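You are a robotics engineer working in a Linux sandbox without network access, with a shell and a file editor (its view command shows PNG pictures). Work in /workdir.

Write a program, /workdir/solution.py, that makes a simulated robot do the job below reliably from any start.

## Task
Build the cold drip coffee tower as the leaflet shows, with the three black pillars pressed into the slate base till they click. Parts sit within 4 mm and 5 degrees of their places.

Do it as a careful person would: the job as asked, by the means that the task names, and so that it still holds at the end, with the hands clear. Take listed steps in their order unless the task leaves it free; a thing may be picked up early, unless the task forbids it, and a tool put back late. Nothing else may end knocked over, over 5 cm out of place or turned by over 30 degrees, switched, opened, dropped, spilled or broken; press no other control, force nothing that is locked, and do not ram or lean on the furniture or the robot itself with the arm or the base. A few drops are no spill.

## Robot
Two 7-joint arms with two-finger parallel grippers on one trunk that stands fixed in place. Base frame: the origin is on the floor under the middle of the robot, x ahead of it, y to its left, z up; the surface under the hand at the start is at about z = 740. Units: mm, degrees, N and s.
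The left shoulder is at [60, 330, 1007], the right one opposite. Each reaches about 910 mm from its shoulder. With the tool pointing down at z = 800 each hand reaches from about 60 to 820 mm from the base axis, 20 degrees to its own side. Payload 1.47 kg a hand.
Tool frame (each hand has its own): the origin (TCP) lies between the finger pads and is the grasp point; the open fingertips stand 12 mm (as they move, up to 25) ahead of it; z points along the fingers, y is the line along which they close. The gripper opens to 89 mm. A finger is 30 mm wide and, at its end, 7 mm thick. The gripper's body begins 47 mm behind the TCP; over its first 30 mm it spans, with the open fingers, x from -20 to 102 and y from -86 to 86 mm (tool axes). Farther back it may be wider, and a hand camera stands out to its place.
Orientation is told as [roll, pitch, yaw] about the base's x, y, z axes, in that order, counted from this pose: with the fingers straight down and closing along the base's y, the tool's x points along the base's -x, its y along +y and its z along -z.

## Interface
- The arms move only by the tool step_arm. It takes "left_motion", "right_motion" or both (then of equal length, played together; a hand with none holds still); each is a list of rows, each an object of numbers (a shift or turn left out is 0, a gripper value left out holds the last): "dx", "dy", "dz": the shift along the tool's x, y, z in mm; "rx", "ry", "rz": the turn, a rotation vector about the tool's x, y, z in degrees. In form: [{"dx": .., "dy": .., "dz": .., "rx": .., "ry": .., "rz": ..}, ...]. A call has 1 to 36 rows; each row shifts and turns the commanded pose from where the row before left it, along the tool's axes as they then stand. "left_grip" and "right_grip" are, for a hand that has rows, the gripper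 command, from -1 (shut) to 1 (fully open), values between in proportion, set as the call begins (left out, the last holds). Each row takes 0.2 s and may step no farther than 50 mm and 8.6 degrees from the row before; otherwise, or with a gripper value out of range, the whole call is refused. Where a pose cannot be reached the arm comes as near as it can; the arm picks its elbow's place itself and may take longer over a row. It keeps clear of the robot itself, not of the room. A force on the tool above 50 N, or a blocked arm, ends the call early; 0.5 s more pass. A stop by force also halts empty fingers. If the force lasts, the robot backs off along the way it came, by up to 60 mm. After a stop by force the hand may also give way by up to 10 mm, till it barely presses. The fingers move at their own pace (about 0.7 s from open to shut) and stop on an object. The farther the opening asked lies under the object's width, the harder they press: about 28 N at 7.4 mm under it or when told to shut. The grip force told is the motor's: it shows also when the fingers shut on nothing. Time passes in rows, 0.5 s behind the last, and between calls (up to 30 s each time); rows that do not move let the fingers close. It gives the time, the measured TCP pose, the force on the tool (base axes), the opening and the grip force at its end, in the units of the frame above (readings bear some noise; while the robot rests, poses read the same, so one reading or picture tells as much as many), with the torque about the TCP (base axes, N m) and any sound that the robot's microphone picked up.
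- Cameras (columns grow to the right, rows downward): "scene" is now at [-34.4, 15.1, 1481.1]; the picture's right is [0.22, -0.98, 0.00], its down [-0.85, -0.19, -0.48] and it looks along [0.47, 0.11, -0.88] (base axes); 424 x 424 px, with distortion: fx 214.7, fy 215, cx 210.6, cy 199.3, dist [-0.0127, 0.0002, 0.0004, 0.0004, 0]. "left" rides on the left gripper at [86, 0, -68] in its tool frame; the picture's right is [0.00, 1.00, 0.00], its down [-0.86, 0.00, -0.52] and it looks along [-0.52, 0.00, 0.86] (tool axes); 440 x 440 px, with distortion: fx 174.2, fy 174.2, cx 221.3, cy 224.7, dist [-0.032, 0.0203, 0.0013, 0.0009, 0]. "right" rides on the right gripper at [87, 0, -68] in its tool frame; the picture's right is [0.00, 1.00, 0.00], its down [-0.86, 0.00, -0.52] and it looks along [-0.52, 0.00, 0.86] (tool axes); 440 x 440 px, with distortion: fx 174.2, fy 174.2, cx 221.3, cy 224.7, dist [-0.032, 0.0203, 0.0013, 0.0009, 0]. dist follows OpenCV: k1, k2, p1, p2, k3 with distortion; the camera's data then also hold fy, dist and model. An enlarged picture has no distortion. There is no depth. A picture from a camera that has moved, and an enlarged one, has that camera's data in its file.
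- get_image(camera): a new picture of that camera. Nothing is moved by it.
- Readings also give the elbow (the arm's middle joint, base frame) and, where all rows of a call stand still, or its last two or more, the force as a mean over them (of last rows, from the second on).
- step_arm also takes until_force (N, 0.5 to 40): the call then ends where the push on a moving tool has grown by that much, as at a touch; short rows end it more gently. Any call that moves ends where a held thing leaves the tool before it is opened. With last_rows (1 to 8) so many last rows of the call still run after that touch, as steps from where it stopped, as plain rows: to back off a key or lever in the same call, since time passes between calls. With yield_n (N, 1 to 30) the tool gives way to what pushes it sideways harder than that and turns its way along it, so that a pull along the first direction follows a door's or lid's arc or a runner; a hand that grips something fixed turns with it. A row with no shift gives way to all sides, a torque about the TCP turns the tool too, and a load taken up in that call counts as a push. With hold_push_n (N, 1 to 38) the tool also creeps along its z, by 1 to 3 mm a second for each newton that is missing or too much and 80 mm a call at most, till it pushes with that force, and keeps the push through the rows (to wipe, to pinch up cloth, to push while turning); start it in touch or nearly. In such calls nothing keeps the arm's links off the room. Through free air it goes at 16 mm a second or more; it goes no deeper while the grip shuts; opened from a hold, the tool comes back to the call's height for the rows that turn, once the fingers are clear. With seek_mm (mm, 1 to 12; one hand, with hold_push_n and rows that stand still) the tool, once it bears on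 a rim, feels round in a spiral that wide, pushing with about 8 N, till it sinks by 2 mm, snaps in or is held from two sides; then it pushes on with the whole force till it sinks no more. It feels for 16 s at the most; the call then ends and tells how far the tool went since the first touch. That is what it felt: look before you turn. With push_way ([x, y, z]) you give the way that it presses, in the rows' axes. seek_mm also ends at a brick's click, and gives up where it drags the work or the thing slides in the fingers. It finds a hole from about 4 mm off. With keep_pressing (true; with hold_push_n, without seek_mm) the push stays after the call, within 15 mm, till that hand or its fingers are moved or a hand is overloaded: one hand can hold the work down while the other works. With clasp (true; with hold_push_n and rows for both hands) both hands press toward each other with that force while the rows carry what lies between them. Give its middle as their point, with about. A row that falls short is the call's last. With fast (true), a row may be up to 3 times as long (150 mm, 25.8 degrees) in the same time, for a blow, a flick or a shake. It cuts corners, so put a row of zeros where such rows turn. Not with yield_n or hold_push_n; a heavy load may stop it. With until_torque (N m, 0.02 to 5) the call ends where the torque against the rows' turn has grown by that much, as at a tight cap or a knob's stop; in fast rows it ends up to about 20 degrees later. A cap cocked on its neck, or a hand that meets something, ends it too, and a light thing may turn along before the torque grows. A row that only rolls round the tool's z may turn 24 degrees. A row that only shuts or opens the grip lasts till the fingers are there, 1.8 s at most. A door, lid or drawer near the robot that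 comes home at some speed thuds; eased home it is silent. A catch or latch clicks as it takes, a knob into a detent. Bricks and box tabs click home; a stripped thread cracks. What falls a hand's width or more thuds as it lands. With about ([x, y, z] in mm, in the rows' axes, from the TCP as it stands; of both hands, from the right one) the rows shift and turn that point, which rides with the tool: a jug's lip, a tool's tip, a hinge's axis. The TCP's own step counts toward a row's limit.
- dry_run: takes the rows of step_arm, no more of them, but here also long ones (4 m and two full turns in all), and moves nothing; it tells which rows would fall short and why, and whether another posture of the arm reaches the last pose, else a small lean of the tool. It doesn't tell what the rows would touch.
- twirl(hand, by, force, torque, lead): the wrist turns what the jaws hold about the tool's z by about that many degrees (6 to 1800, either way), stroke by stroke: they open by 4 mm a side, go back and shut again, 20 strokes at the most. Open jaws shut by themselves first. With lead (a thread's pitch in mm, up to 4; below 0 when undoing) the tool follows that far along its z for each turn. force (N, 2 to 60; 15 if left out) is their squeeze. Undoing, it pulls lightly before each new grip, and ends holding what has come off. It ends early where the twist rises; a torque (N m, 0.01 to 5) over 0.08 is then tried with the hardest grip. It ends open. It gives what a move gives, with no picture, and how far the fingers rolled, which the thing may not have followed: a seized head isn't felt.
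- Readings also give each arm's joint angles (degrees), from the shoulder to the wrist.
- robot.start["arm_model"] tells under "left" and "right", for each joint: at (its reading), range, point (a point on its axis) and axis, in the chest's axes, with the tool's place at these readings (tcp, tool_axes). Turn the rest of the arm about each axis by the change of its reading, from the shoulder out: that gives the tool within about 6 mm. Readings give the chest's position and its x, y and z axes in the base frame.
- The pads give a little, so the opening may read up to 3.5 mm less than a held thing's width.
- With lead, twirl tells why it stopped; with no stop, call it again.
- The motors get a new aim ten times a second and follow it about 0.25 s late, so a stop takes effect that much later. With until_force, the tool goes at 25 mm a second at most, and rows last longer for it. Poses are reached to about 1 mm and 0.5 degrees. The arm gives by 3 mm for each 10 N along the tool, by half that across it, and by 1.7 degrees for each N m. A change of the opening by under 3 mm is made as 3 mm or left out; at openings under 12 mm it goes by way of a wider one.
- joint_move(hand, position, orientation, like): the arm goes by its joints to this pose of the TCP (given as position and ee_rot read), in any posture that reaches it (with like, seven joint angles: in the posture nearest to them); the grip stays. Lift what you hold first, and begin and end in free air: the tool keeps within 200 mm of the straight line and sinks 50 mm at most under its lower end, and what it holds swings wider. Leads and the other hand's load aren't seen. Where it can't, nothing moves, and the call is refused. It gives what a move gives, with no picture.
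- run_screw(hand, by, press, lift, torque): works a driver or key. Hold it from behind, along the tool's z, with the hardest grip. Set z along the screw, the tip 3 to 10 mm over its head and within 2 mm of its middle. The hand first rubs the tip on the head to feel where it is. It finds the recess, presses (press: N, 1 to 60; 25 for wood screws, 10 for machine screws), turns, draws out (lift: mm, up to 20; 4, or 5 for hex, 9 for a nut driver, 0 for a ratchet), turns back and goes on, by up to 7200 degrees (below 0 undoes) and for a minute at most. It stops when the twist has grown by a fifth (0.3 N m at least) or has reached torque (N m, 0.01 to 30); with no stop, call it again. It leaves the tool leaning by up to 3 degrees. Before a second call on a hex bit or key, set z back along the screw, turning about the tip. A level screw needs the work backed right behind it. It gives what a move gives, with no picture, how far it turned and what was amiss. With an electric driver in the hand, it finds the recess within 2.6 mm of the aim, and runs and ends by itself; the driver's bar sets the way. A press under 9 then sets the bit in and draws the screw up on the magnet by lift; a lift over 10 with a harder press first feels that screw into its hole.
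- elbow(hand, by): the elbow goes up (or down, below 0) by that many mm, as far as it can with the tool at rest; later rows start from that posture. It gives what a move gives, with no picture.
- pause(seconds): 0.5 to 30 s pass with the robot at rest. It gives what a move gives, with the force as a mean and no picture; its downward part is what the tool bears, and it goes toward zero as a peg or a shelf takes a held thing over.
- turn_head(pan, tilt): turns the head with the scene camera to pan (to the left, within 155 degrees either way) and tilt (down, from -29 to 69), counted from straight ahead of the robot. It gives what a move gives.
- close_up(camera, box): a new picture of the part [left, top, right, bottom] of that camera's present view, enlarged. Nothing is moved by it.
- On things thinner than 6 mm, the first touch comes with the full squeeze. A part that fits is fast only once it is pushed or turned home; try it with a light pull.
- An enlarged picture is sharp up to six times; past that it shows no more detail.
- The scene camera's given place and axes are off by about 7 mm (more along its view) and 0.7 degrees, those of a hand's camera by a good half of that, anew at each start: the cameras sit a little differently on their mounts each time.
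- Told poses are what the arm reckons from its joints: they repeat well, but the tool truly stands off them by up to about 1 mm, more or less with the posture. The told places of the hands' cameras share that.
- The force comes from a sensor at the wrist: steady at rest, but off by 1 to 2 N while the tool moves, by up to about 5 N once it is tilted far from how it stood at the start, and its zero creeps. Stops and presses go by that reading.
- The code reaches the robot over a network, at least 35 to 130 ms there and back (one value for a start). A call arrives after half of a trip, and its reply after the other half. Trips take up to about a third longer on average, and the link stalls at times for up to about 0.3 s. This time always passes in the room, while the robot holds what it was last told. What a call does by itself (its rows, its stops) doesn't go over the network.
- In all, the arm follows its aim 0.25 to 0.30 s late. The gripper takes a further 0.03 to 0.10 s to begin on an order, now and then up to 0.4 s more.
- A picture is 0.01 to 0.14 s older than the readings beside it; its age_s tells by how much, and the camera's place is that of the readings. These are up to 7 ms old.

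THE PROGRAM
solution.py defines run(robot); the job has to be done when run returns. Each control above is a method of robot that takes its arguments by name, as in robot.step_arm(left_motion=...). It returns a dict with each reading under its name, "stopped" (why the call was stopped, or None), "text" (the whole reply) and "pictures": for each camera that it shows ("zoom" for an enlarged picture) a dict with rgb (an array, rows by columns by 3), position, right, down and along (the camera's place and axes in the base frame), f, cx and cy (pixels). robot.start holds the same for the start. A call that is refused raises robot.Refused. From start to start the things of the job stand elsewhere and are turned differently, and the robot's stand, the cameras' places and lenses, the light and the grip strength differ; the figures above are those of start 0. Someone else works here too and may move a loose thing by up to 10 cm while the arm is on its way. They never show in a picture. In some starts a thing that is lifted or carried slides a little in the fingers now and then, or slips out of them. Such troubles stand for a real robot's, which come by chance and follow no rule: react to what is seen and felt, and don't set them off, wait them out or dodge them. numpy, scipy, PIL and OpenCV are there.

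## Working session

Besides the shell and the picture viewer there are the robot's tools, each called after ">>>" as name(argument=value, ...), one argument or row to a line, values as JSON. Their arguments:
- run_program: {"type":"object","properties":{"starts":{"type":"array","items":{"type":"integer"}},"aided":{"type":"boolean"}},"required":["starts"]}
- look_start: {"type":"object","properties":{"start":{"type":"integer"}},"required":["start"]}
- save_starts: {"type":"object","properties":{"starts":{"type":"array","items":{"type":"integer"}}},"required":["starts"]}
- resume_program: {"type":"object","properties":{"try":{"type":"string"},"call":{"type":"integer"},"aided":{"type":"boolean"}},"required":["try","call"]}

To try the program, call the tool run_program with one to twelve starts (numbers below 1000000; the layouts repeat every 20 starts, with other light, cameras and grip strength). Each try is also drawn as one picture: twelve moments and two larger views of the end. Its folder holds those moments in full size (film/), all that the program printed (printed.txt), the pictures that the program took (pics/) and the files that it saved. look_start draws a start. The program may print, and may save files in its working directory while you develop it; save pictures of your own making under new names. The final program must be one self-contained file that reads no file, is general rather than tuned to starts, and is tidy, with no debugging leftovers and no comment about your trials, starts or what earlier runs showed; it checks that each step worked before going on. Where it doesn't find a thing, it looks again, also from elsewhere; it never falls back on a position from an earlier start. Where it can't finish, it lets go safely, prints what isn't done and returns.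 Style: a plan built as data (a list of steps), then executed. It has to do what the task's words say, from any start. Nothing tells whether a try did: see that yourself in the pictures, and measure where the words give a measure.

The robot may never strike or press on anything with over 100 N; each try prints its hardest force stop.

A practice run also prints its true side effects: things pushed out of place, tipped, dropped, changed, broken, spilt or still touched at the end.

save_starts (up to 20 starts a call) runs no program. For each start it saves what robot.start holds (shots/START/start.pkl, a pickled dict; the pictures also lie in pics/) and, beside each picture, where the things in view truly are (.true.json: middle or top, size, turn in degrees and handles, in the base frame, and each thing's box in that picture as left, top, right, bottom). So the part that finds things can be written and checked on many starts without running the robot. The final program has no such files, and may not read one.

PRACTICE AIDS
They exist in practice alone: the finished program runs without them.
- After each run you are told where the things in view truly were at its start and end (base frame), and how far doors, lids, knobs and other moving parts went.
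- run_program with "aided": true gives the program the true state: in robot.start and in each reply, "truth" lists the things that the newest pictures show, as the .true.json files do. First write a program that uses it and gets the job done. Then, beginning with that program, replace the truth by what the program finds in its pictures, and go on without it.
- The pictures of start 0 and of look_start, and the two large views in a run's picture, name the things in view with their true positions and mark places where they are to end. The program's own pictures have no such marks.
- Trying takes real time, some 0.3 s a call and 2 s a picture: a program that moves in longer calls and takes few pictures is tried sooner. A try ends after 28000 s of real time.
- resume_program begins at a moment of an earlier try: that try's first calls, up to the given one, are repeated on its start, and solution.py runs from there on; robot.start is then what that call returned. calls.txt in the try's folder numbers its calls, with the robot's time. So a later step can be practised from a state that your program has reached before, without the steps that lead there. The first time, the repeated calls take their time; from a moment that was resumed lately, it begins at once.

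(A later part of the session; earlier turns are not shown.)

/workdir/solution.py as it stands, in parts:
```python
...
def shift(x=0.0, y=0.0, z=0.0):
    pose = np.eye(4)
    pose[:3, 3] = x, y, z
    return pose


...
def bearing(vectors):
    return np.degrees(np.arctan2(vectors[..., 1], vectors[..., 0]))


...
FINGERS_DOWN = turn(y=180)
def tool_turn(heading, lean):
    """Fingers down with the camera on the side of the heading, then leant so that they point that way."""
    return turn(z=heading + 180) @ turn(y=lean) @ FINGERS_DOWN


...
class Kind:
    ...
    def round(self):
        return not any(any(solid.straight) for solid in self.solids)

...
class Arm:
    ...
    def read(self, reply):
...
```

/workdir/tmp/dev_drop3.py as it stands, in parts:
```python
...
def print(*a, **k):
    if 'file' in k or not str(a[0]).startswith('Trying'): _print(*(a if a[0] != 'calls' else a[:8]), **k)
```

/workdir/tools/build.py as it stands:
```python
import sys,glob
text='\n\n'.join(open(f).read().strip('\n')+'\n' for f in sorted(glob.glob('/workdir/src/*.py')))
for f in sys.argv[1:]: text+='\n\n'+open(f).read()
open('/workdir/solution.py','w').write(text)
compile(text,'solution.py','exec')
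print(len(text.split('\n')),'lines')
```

View /workdir/tmp/m.png

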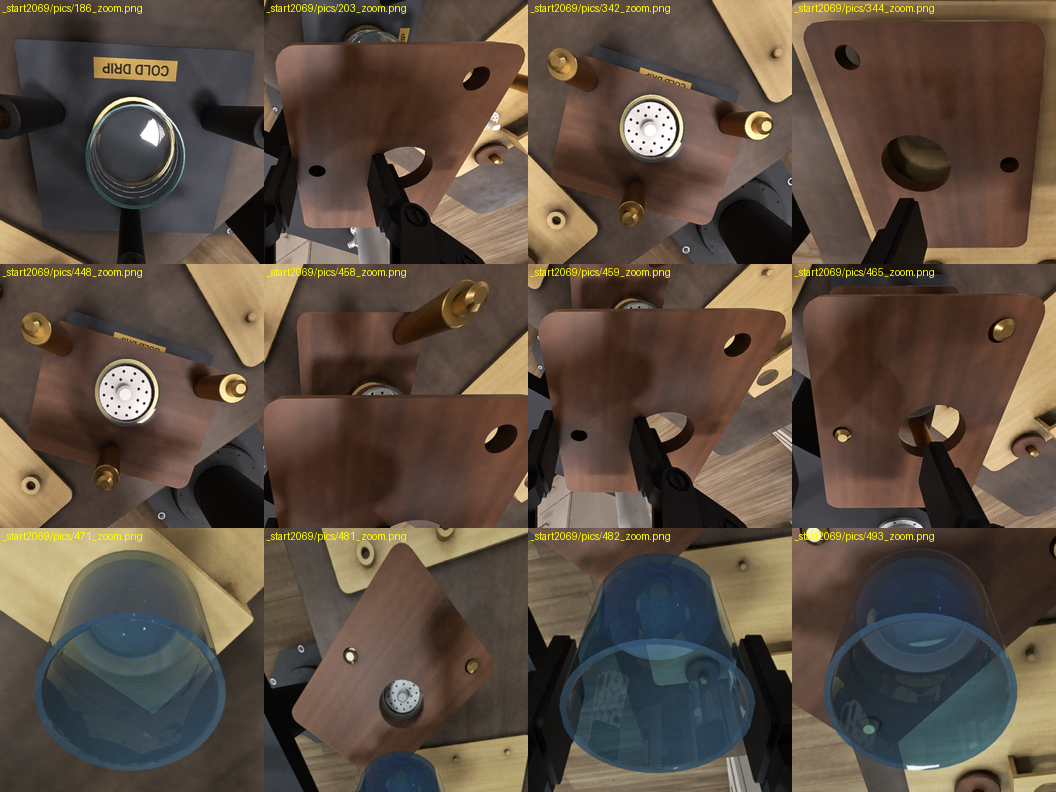

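```bash
cd /workdir && cat > tmp/j30.py <<'EOF'
import numpy as np
D={2060:"494 193 179|br 494 145 919;br 557 223 919;br 434 223 919;d 495 185 959;d 495 186 864;be 494 201 798;c 495 202 881;s 495 202 910;t 495 202 978;l 495 202 1035;bl 494 144 817;bl 433 223 817;bl 556 222 817",
2061:"588 164 115|br 590 234 919;br 642 121 919;br 545 144 919;d 581 161 959;d 582 161 864;be 596 169 798;c 597 169 881;s 597 168 910;t 596 168 978;l 596 168 1035;bl 545 144 817;bl 590 233 817;bl 641 120 817",
2062:"567 206 38|br 634 221 919;br 536 145 919;br 538 245 919;d 562 213 864;d 563 212 959;be 573 200 798;c 572 201 881;s 572 200 910;t 572 201 978;l 572 201 1035;bl 634 220 817;bl 536 144 817;bl 538 244 817",
2063:"600 50 74|br 555 64 919;br 646 102 919;br 613 -18 919;d 593 52 959;d 594 52 864;be 608 49 798;c 609 48 881;s 608 48 910;t 608 49 978;l 609 49 1035;bl 646 101 817;bl 612 -18 817;bl 554 63 817",
2064:"459 56 -4|br 463 105 919;br 519 22 919;br 395 30 919;d 460 64 959;d 460 64 864;be 458 49 798;c 459 49 881;s 460 51 910;t 459 50 978;l 459 50 1035;bl 462 105 817;bl 519 22 817;bl 395 31 817",
2065:"510 172 30|br 579 179 919;br 470 116 919;br 485 215 919;d 506 180 959;d 506 180 864;be 514 167 798;c 514 168 881;s 514 167 910;t 514 167 978;l 513 168 1035;bl 485 214 817;bl 578 178 817;bl 471 116 817",
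2066:"595 127 -172|br 530 147 919;br 652 165 919;d 597 119 864;d 596 119 959;be 594 135 798;c 595 135 881;s 594 134 910;t 594 133 978;l 594 133 1035;bl 652 165 817;bl 530 147 817;bl 603 79 817",
2067:"556 159 143|br 525 221 919;br 623 145 919;br 527 121 919;d 551 152 959;d 551 152 864;be 560 165 798;c 562 165 881;s 563 164 910;t 562 165 978;l 562 165 1035;bl 526 120 817;bl 623 145 817;bl 524 220 817",
2068:"465 111 -29|br 489 154 919;br 505 56 919;br 396 115 919;d 469 118 959;d 469 119 864;be 462 104 798;c 462 105 881;s 463 106 910;t 462 105 978;l 462 105 1035;bl 488 154 817;bl 505 56 817;bl 396 115 817",
2069:"434 57 37|br 404 94 919;br 402 -4 919;br 501 71 919;d 428 63 959;d 428 63 864;be 438 51 798;c 438 51 881;s 439 52 910;t 438 52 978;l 438 52 1035;bl 404 95 817;bl 402 -4 817;bl 501 71 817",
2070:"578 111 24|br 534 59 919;br 648 111 919;br 560 156 919;d 576 119 864;d 575 119 959;be 582 104 798;c 583 105 881;t 582 105 978;l 583 105 1035;bl 647 111 817;bl 534 59 817;bl 559 156 817",
2071:"525 106 9|br 517 155 919;br 469 67 919;br 592 87 919;d 524 114 959;d 524 114 864;be 528 99 798;c 527 100 881;s 527 100 910;t 527 100 978;l 527 100 1035;bl 517 154 817;bl 591 87 817;bl 469 67 817"}
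S=[(-62,-22),(62,-22),(0,56)]
W={'be':[(0,0,798)],'bl':[(*s,817) for s in S],'br':[(*s,918.5) for s in S],'d':[(0,15.5,864),(0,15.5,959)],'c':[(0,0,880.5)],'s':[(0,0,910)],'t':[(0,0,978)],'l':[(0,0,1034.5)]}
def judge(D):
  for k,v in D.items():
    h,r=v.split('|'); x,y,a=map(float,h.split()); a=np.radians(a); R=np.array([[np.cos(a),-np.sin(a)],[np.sin(a),np.cos(a)]])
    E=[(round(float(min(np.linalg.norm(np.array(p.split()[1:],float)-[*((x,y)+R@[u,w-7.5]),z]) for u,w,z in W[p.split()[0]])),1),p.split()[0]) for p in r.split(';')]
    print(k,len(E),sorted(E)[-2:])
if __name__=='__main__': judge(D)
EOF
python3 tmp/j30.py; for r in 2066 2070; do tail -1 runs/030_start$r/calls.txt; ls runs/030_start$r/pics/*.png | tail -14 | sed 's/.*\///; s/_zoom.png//' | tr '\n' ' '; echo; done
cat > tmp/dev_peek.py <<'EOF'
def run(robot):
    seen = {}
    def note(r):
        for t in r.get('truth') or []:
            seen[(t['name'], tuple(np.round(t['centre'], 1)))] = (t['tilt'], t['yaw'])
    note(robot.get_image(camera='scene'))
    base = [np.array(c) for n, c in seen if n == 'slate base'][0]
    for side in ('left', 'right'):
        r = robot.pause(seconds=0.5)
        out = 1 if side == 'left' else -1
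        for place, lean in ((base + (-60, out * 230, 280), 30), (base + (-150, out * 190, 330), 30)):
            pose = shift(*place) @ tool_turn(bearing(base - place), lean)
            turned_ = Rotation.from_matrix((pose @ FINGERS_DOWN)[:3, :3]).as_euler("xyz", degrees=True)
            try:
                robot.joint_move(hand=side, position=place.tolist(), orientation=turned_.tolist(), like=r[side + '_joint angles'])
                note(robot.get_image(camera=side))
            except robot.Refused as e:
                print('refused', str(e)[:80])
    for (name, c), v in sorted(seen.items()):
        if 'board' not in name: print(name, [float(x) for x in c], v)
EOF
cp solution.py tmp/solution_030.py; python3 tools/build.py tmp/dev_peek.py
```

```text
2060 13 [(1.8, 'c'), (1.8, 'l')]
2061 13 [(2.4, 's'), (2.9, 'c')]
2062 13 [(1.3, 'br'), (1.4, 'be')]
2063 13 [(1.9, 'c'), (2.1, 'l')]
2064 13 [(1.6, 't'), (2.9, 's')]
2065 13 [(2.6, 'c'), (2.7, 'l')]
2066 12 [(1.4, 't'), (1.5, 'l')]
2067 13 [(1.6, 'l'), (2.7, 's')]
2068 13 [(1.0, 'l'), (2.3, 's')]
2069 13 [(1.2, 'l'), (2.0, 'br')]
2070 12 [(2.2, 'l'), (2.3, 'br')]
2071 13 [(1.7, 'l'), (1.9, 'be')]
336 733.1 s step_arm
317 320 321 329 334 341 344 345 354 358 364 367 368 375 
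362 730.3 s step_arm
340 342 343 352 358 366 369 370 377 381 387 390 391 401 
1711 lines
```

>>> resume_program(
  try="030_start2070",
  call=362,
  aided=true,
)

```text
start 2070: the program ran to its end; ended at 741 s after 11 calls; force stops 0; side effects: none; picture: runs/031_start2070/film.png
truly, at the start (base frame, mm): slate base middle [578.0, 111.0, 755.0], turned 24.0 degrees; brass pillar middle [509.0, -59.0, 797.0], turned -88.0 degrees; brass pillar middle [619.0, -56.0, 797.0], turned -88.0 degrees; brass pillar middle [729.0, -53.0, 797.0], turned -88.0 degrees; walnut deck middle [540.0, 408.0, 765.0], turned -87.0 degrees; walnut deck middle [703.0, 416.0, 765.0], turned -87.0 degrees; glass beaker middle [714.0, -146.0, 782.0], turned -107.0 degrees; grounds cup middle [636.0, -235.0, 797.0], turned -88.0 degrees; drip screen middle [489.0, -122.0, 761.0], turned -38.0 degrees; water tank middle [732.0, -232.0, 800.0], turned -88.0 degrees; tank lid middle [484.0, -209.0, 763.0], turned 50.0 degrees; black pillar middle [518.0, 271.0, 815.0], turned -87.0 degrees; black pillar middle [628.0, 277.0, 815.0], turned -87.0 degrees; black pillar middle [738.0, 282.0, 815.0], turned -87.0 degrees; bamboo rack board middle [623.0, 372.0, 751.0], turned -87.0 degrees; bamboo peg board middle [622.0, -151.0, 763.0], turned -88.0 degrees
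truly, at the end (base frame, mm): slate base middle [578.0, 111.0, 755.0], turned 24.0 degrees; brass pillar middle [534.0, 59.0, 919.0], turned -111.0 degrees; brass pillar middle [648.0, 111.0, 919.0], turned 160.0 degrees; brass pillar middle [560.0, 156.0, 919.0], turned -50.0 degrees; walnut deck middle [576.0, 119.0, 864.0], turned 24.0 degrees; walnut deck middle [575.0, 119.0, 959.0], turned 24.0 degrees; grounds cup middle [583.0, 105.0, 881.0], turned 20.0 degrees; water tank middle [582.0, 105.0, 978.0], turned -100.0 degrees; tank lid middle [583.0, 105.0, 1035.0], turned -32.0 degrees; black pillar middle [534.0, 59.0, 817.0], turned -10.0 degrees; black pillar middle [559.0, 156.0, 817.0], turned -150.0 degrees; bamboo rack board middle [623.0, 372.0, 751.0], turned -87.0 degrees; bamboo peg board middle [622.0, -151.0, 763.0], turned -88.0 degrees
black pillar [534.0, 59.0, 817.0] (0, -10.0)
black pillar [559.0, 156.0, 817.0] (1, -150.0)
black pillar [647.0, 111.0, 817.0] (0, -60.0)
brass pillar [534.0, 59.0, 919.0] (0, -111.0)
brass pillar [560.0, 156.0, 919.0] (0, -50.0)
brass pillar [648.0, 111.0, 919.0] (0, 160.0)
drip screen [583.0, 104.0, 910.0] (0, -134.0)
glass beaker [582.0, 104.0, 798.0] (0, -149.0)
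grounds cup [583.0, 105.0, 881.0] (0, 20.0)
slate base [578.0, 111.0, 755.0] (0, 24.0)
tank lid [583.0, 105.0, 1035.0] (0, -32.0)
walnut deck [575.0, 119.0, 959.0] (0, 24.0)
walnut deck [576.0, 119.0, 864.0] (0, 24.0)
water tank [582.0, 105.0, 978.0] (0, -100.0)
```

>>> resume_program(
  try="030_start2066",
  call=336,
  aided=true,
)

```text
start 2066: the program ran to its end; ended at 744 s after 11 calls; force stops 0; side effects: none; picture: runs/032_start2066/film.png
truly, at the start (base frame, mm): slate base middle [595.0, 127.0, 755.0], turned -172.0 degrees; brass pillar middle [511.0, -60.0, 797.0], turned -90.0 degrees; brass pillar middle [621.0, -60.0, 797.0], turned -90.0 degrees; brass pillar middle [731.0, -60.0, 797.0], turned -90.0 degrees; walnut deck middle [538.0, 416.0, 765.0], turned -88.0 degrees; walnut deck middle [702.0, 422.0, 765.0], turned -88.0 degrees; glass beaker middle [721.0, -140.0, 782.0], turned -90.0 degrees; grounds cup middle [633.0, -239.0, 797.0], turned -90.0 degrees; drip screen middle [467.0, -260.0, 761.0], turned -16.0 degrees; water tank middle [729.0, -239.0, 800.0], turned -90.0 degrees; tank lid middle [452.0, -148.0, 762.0], turned 18.0 degrees; black pillar middle [516.0, 280.0, 815.0], turned -88.0 degrees; black pillar middle [626.0, 284.0, 815.0], turned -88.0 degrees; black pillar middle [736.0, 289.0, 815.0], turned -88.0 degrees; bamboo peg board middle [621.0, -155.0, 763.0], turned -90.0 degrees; bamboo rack board middle [622.0, 379.0, 751.0], turned -88.0 degrees
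truly, at the end (base frame, mm): slate base middle [595.0, 127.0, 755.0], turned -172.0 degrees; brass pillar middle [530.0, 147.0, 919.0], turned 20.0 degrees; brass pillar middle [652.0, 165.0, 919.0], turned 170.0 degrees; brass pillar middle [603.0, 79.0, 919.0], turned -30.0 degrees; walnut deck middle [597.0, 119.0, 864.0], turned -172.0 degrees; walnut deck middle [596.0, 119.0, 959.0], turned -171.0 degrees; glass beaker middle [594.0, 135.0, 798.0], turned -120.0 degrees; grounds cup middle [595.0, 135.0, 881.0], turned 0.0 degrees; drip screen middle [594.0, 134.0, 910.0], turned 137.0 degrees; water tank middle [594.0, 133.0, 978.0], turned -100.0 degrees; tank lid middle [594.0, 133.0, 1035.0], turned -72.0 degrees; black pillar middle [652.0, 165.0, 817.0], turned -121.0 degrees; black pillar middle [530.0, 147.0, 817.0], turned -1.0 degrees; black pillar middle [603.0, 79.0, 817.0], turned 21.0 degrees; bamboo rack board middle [622.0, 379.0, 751.0], turned -88.0 degrees; bamboo peg board middle [621.0, -155.0, 763.0], turned -90.0 degrees
black pillar [530.0, 147.0, 817.0] (0, -1.0)
black pillar [603.0, 79.0, 817.0] (0, 21.0)
black pillar [652.0, 165.0, 817.0] (0, -121.0)
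brass pillar [530.0, 147.0, 919.0] (0, 20.0)
brass pillar [603.0, 79.0, 919.0] (0, -30.0)
brass pillar [652.0, 165.0, 919.0] (0, 170.0)
drip screen [594.0, 134.0, 910.0] (0, 137.0)
glass beaker [594.0, 135.0, 798.0] (0, -120.0)
grounds cup [595.0, 135.0, 881.0] (0, 0.0)
slate base [595.0, 127.0, 755.0] (0, -172.0)
tank lid [594.0, 133.0, 1035.0] (0, -72.0)
walnut deck [596.0, 119.0, 959.0] (0, -171.0)
walnut deck [597.0, 119.0, 864.0] (0, -172.0)
water tank [594.0, 133.0, 978.0] (0, -100.0)
```

```bash
cd /workdir && python3 tools/build.py && md5sum solution.py tmp/solution_030.py; for r in runs/02[016]_start* runs/030_start*; do if grep -q "slipped" $r/printed.txt; then echo "$r: $(grep slipped $r/printed.txt | sed 's/Trying again: the //; s/ has slipped.//' | tr '\n' ',') pauses: $(grep pause $r/calls.txt | awk '{printf "%s ",$1}' | cut -c1-70)"; fi; done; grep -l "deck has slipped" runs/*/log.txt
```

```text
1689 lines
a0345e1eeed3df9fb03217f8222c344b  solution.py
a0345e1eeed3df9fb03217f8222c344b  tmp/solution_030.py
runs/021_start2010: tank lid, pauses: 349 350 380 381 
runs/021_start2016: walnut deck,brass pillar,brass pillar, pauses: 198 201 304 305 325 326 355 356 365 366 375 376 385 386 395 396 405 40
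runs/021_start2017: tank lid, pauses: 339 340 369 370 
runs/021_start2023: walnut deck,tank lid, pauses: 283 286 350 351 380 381 
runs/026_start2041: walnut deck, pauses: 299 302 347 348 389 390 
runs/026_start2045: brass pillar,brass pillar, pauses: 275 276 299 300 427 428 
runs/026_start2046: walnut deck,tank lid, pauses: 314 317 384 385 401 402 416 417 431 432 446 447 461 462 476 477 491 49
runs/026_start2053: brass pillar,brass pillar, pauses: 238 239 282 283 404 405 
runs/026_start2058: walnut deck, pauses: 298 301 369 370 
runs/030_start2061: walnut deck, pauses: 306 309 379 380 
runs/030_start2062: walnut deck,tank lid, pauses: 302 305 348 349 377 378 407 408 
runs/030_start2065: walnut deck, pauses: 294 297 363 364 
runs/030_start2069: walnut deck,tank lid,tank lid,tank lid, pauses: 256 257 313 316 456 457 477 478 497 498 531 532 
runs/030_start2071: walnut deck, pauses: 309 312 384 385 
runs/016_start15/log.txt
runs/018_start1037/log.txt
runs/019_start1043/log.txt
runs/019_start1050/log.txt
runs/023_start1201/log.txt
runs/023_start1209/log.txt
runs/027_start2046/log.txt
```

```bash
cd /workdir && for r in 018_start1037 019_start1043 019_start1050 023_start1201 023_start1209 027_start2046; do echo "== $r"; grep -v "see\[\|close_up" runs/$r/log.txt | grep -B7 -m1 "deck has slipped" | sed 's/ J \[[^]]*\]//' | cut -c1-230; done
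```

```text
== 018_start1037
  #330 853.4 l n2  [462.9, 359.2, 782.9] [-0.1, 0.1, -86.6] F [-0.6, -0.2, 0.2] M [0.04, -0.07, -0.01] op 66.0 
  #331 854.5 l n2  [461.9, 359.0, 783.0] [-0.1, 0.1, -86.6] F [-0.5, 0.2, -0.2] M [-0.02, -0.05, 0.0] op 66.0 
  #332 856.2 l n1 {'left_grip': -1.0} [461.9, 358.2, 783.0] [-0.1, 0.1, -86.6] F [-0.3, -0.2, -0.2] M [0.04, -0.07, -0.01] op 50.1 
  #333 858.6 l n9 {'until_force': 10} [462.0, 358.7, 811.4] [0.0, 0.1, -86.6] F [-0.6, -0.2, -1.2] M [0.03, -0.09, -0.01] op 50.1 
    load[88] walnut deck moved [ 1.1  0.7 -0.2] tilt 0.1 err [ 1.7 -0.7  0.2] ttilt 0
  #335 862.9 l n25  [431.7, 231.7, 973.6] [-0.2, 0.4, 178.9] F [-0.8, -0.4, 0.0] M [0.06, -0.08, -0.02] op 9.6 heard: thud stopped in row 13 (left hand): the held thing left the tool
HEARD 335 ['heard: thud']
FAILURE in put the walnut deck has slipped
== 019_start1043
  #326 785.9 l n2  [525.5, 357.3, 833.6] [-0.2, 0.0, -85.0] F [-0.9, -0.8, -0.5] M [0.14, -0.13, 0.0] op 66.0 
  #327 788.9 l n12 {'until_force': 6} [525.8, 357.0, 783.2] [-0.2, 0.0, -85.0] F [-1.0, -0.9, -0.5] M [0.16, -0.14, -0.02] op 66.0 
  #328 790.5 l n1 {'left_grip': -1.0} [525.8, 357.0, 783.3] [-0.2, 0.0, -85.0] F [-1.4, -0.8, 0.9] M [0.01, -0.28, 0.03] op 49.9 
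  #329 792.9 l n9 {'until_force': 10} [526.0, 357.1, 811.0] [-0.1, 0.0, -85.0] F [-1.0, -0.9, -1.7] M [0.16, -0.16, -0.01] op 49.9 
    load[77] walnut deck moved [-0.6  0.1 -0.3] tilt 0.0 err [-1.   0.6 -0.4] ttilt 0
  #331 799.7 l n27  [573.4, 129.3, 1025.0] [0.0, 0.1, 89.5] F [-1.5, -0.8, 0.1] M [0.13, -0.21, -0.02] op 0.0 heard: thud stopped in row 25 (left hand): the held thing left the tool
HEARD 331 ['heard: thud']
FAILURE in put the walnut deck has slipped
== 019_start1050
  #164 389.8 l n1 {'left_grip': 0.48} [528.4, 129.5, 1004.7] [0.3, 15.1, 156.5] F [-0.2, -0.4, -0.5] M [0.04, -0.04, 0.02] op 66.2 
  #165 393.1 l n13  [573.2, 408.2, 832.4] [0.3, 0.3, 91.9] F [-0.3, -0.7, -0.1] M [0.1, -0.03, 0.01] op 66.2 
  #167 394.6 l n2  [572.3, 408.0, 830.8] [0.3, 0.3, 91.9] F [0.0, -0.8, 0.0] M [0.12, 0.02, 0.01] op 66.2 
  #168 397.4 l n11 {'until_force': 6} [572.2, 408.2, 781.7] [0.3, 0.3, 91.9] F [-0.2, -0.6, 0.1] M [0.1, -0.03, 0.0] op 66.2 
  #169 398.4 l n2  [571.1, 407.2, 781.8] [0.3, 0.3, 91.9] F [0.0, -0.6, 0.1] M [0.1, 0.0, 0.01] op 66.2 
  #170 400.2 l n1 {'left_grip': -1.0} [571.0, 407.2, 781.8] [0.3, 0.3, 91.9] F [-0.4, -0.5, 0.1] M [0.05, -0.05, -0.01] op 50.3 
  #171 402.1 l n9 {'until_force': 10} [571.3, 407.1, 807.8] [0.2, 0.3, 91.9] F [-0.2, -0.7, 0.0] M [0.1, -0.01, 0.0] op 17.8 stopped in row 8 (left hand): the held thing left the tool
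FAILURE in fetch the walnut deck has slipped
== 023_start1201
  #397 1015.1 l n9 {'until_force': 10} [520.4, 466.2, 811.5] [0.2, 0.0, -90.4] F [-0.1, -0.1, -1.1] M [0.02, -0.05, 0.0] op 50.3 
    load[93] walnut deck moved [0.2 0.3 0.5] tilt 0.2 err [0.2 2.  0.9] ttilt 0
INJECT DROP walnut deck 10 21 fall 215
  #399 1019.3 l n10  [526.2, 332.1, 978.8] [0.2, 0.1, -167.4] F [-0.2, -0.1, -1.3] M [-0.01, -0.03, 0.0] op 50.3 
  #400 1020.7 l n3 {'left_grip': 0.44} [526.6, 332.2, 978.5] [0.2, 0.1, -167.4] F [0.0, -0.3, -0.3] M [0.04, 0.0, -0.01] op 64.0 heard: thud
HEARD 400 ['heard: thud']
  #401 1021.9 l n1 {'left_grip': -1.0} [526.6, 332.2, 978.5] [0.2, 0.1, -167.4] F [-0.2, -0.2, -0.3] M [0.04, -0.03, -0.01] op 0.0 
FAILURE in put the walnut deck has slipped
== 023_start1209
  #178 410.0 l n9 {'until_force': 10} [629.6, 370.0, 812.7] [0.1, 0.2, -85.1] F [0.1, 0.0, -0.4] M [0.01, -0.01, -0.02] op 50.4 
    load[43] walnut deck moved [0.8 0.3 0.7] tilt 0.1 err [ 1.  -0.4  0.2] ttilt 0
INJECT DROP walnut deck 14 31 fall 134
  #180 414.9 l n14  [545.2, 251.7, 897.6] [0.0, 0.2, 164.4] F [0.1, -0.1, -0.5] M [0.0, 0.03, -0.01] op 50.4 
  #181 416.3 l n3 {'left_grip': 0.45} [545.4, 251.6, 897.8] [0.0, 0.2, 164.4] F [-0.2, -0.1, 0.5] M [0.02, -0.03, -0.01] op 64.8 heard: thud
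HEARD 181 ['heard: thud']
  #182 417.8 l n1 {'left_grip': -1.0} [545.4, 251.6, 897.8] [0.0, 0.2, 164.4] F [-0.2, 0.0, 0.6] M [0.01, -0.02, -0.01] op 0.0 
FAILURE in put the walnut deck has slipped
== 027_start2046
  #286 602.2 l n14  [539.0, 151.7, 1091.7] [0.2, 15.2, 159.8] F [0.2, -0.7, -0.1] M [0.07, 0.04, 0.0] op 66.0 
  #288 606.8 l n16  [732.8, 423.7, 834.9] [0.2, 0.0, -88.1] F [0.2, -0.5, 0.2] M [0.06, 0.04, -0.03] op 66.0 
  #290 608.1 l n2  [732.8, 422.6, 836.5] [0.2, 0.0, -88.1] F [0.3, -0.6, -0.1] M [0.07, 0.06, -0.02] op 66.0 
  #291 609.1 l n2  [731.1, 425.0, 835.2] [0.2, 0.0, -87.6] F [0.2, -0.5, -0.3] M [0.04, 0.04, -0.03] op 66.0 
  #292 612.1 l n12 {'until_force': 6} [731.4, 424.9, 783.1] [0.2, 0.0, -87.6] F [0.3, -0.8, 0.3] M [0.1, 0.05, -0.02] op 66.0 
  #293 613.8 l n1 {'left_grip': -1.0} [731.3, 425.0, 782.9] [0.2, 0.0, -87.6] F [0.4, -0.5, 0.1] M [0.12, -0.04, -0.04] op 50.0 
  #294 616.1 l n9 {'until_force': 10} [731.5, 425.2, 811.2] [0.2, 0.0, -87.6] F [0.2, -0.7, 0.1] M [0.08, 0.04, -0.03] op 28.4 stopped in row 9 (left hand): the held thing left the tool
FAILURE in fetch the walnut deck has slipped
```

```bash
cd /workdir && grep -niE "trial|practice|debug|truth|earlier run|start [0-9]|pickle|open\(|TODO|import " solution.py; grep -n "print(" solution.py; awk 'length>120' solution.py | wc -l; cmp solution.py runs/030_start2071/solution.py && echo "same file as tried"; python3 -c "import ast;ast.parse(open('solution.py').read())"; cat runs/030_start20*/printed.txt | sort | uniq -c
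```

```text
2:from dataclasses import dataclass, replace
3:from functools import cached_property, lru_cache
4:from itertools import pairwise, product
6:import cv2
7:import numpy as np
8:from scipy.ndimage import map_coordinates
9:from scipy.optimize import least_squares
10:from scipy.spatial.transform import Rotation
1153:                print(f"Looking again: {failure}.")
1632:                print(f"Trying again: {failure}.")
1683:        print(f"Gave up: {failure}. Not done: {', '.join(step.name for step in builder.undone(PLAN))}.")
1688:        print(f"The hands could not be taken clear: {failure}.")
0
same file as tried
      3 Trying again: the brass pillar has slid in the fingers.
      1 Trying again: the glass beaker is not where it was.
      4 Trying again: the tank lid has slipped.
      5 Trying again: the walnut deck has slipped.
      1 Trying again: the water tank has slid in the fingers.
```

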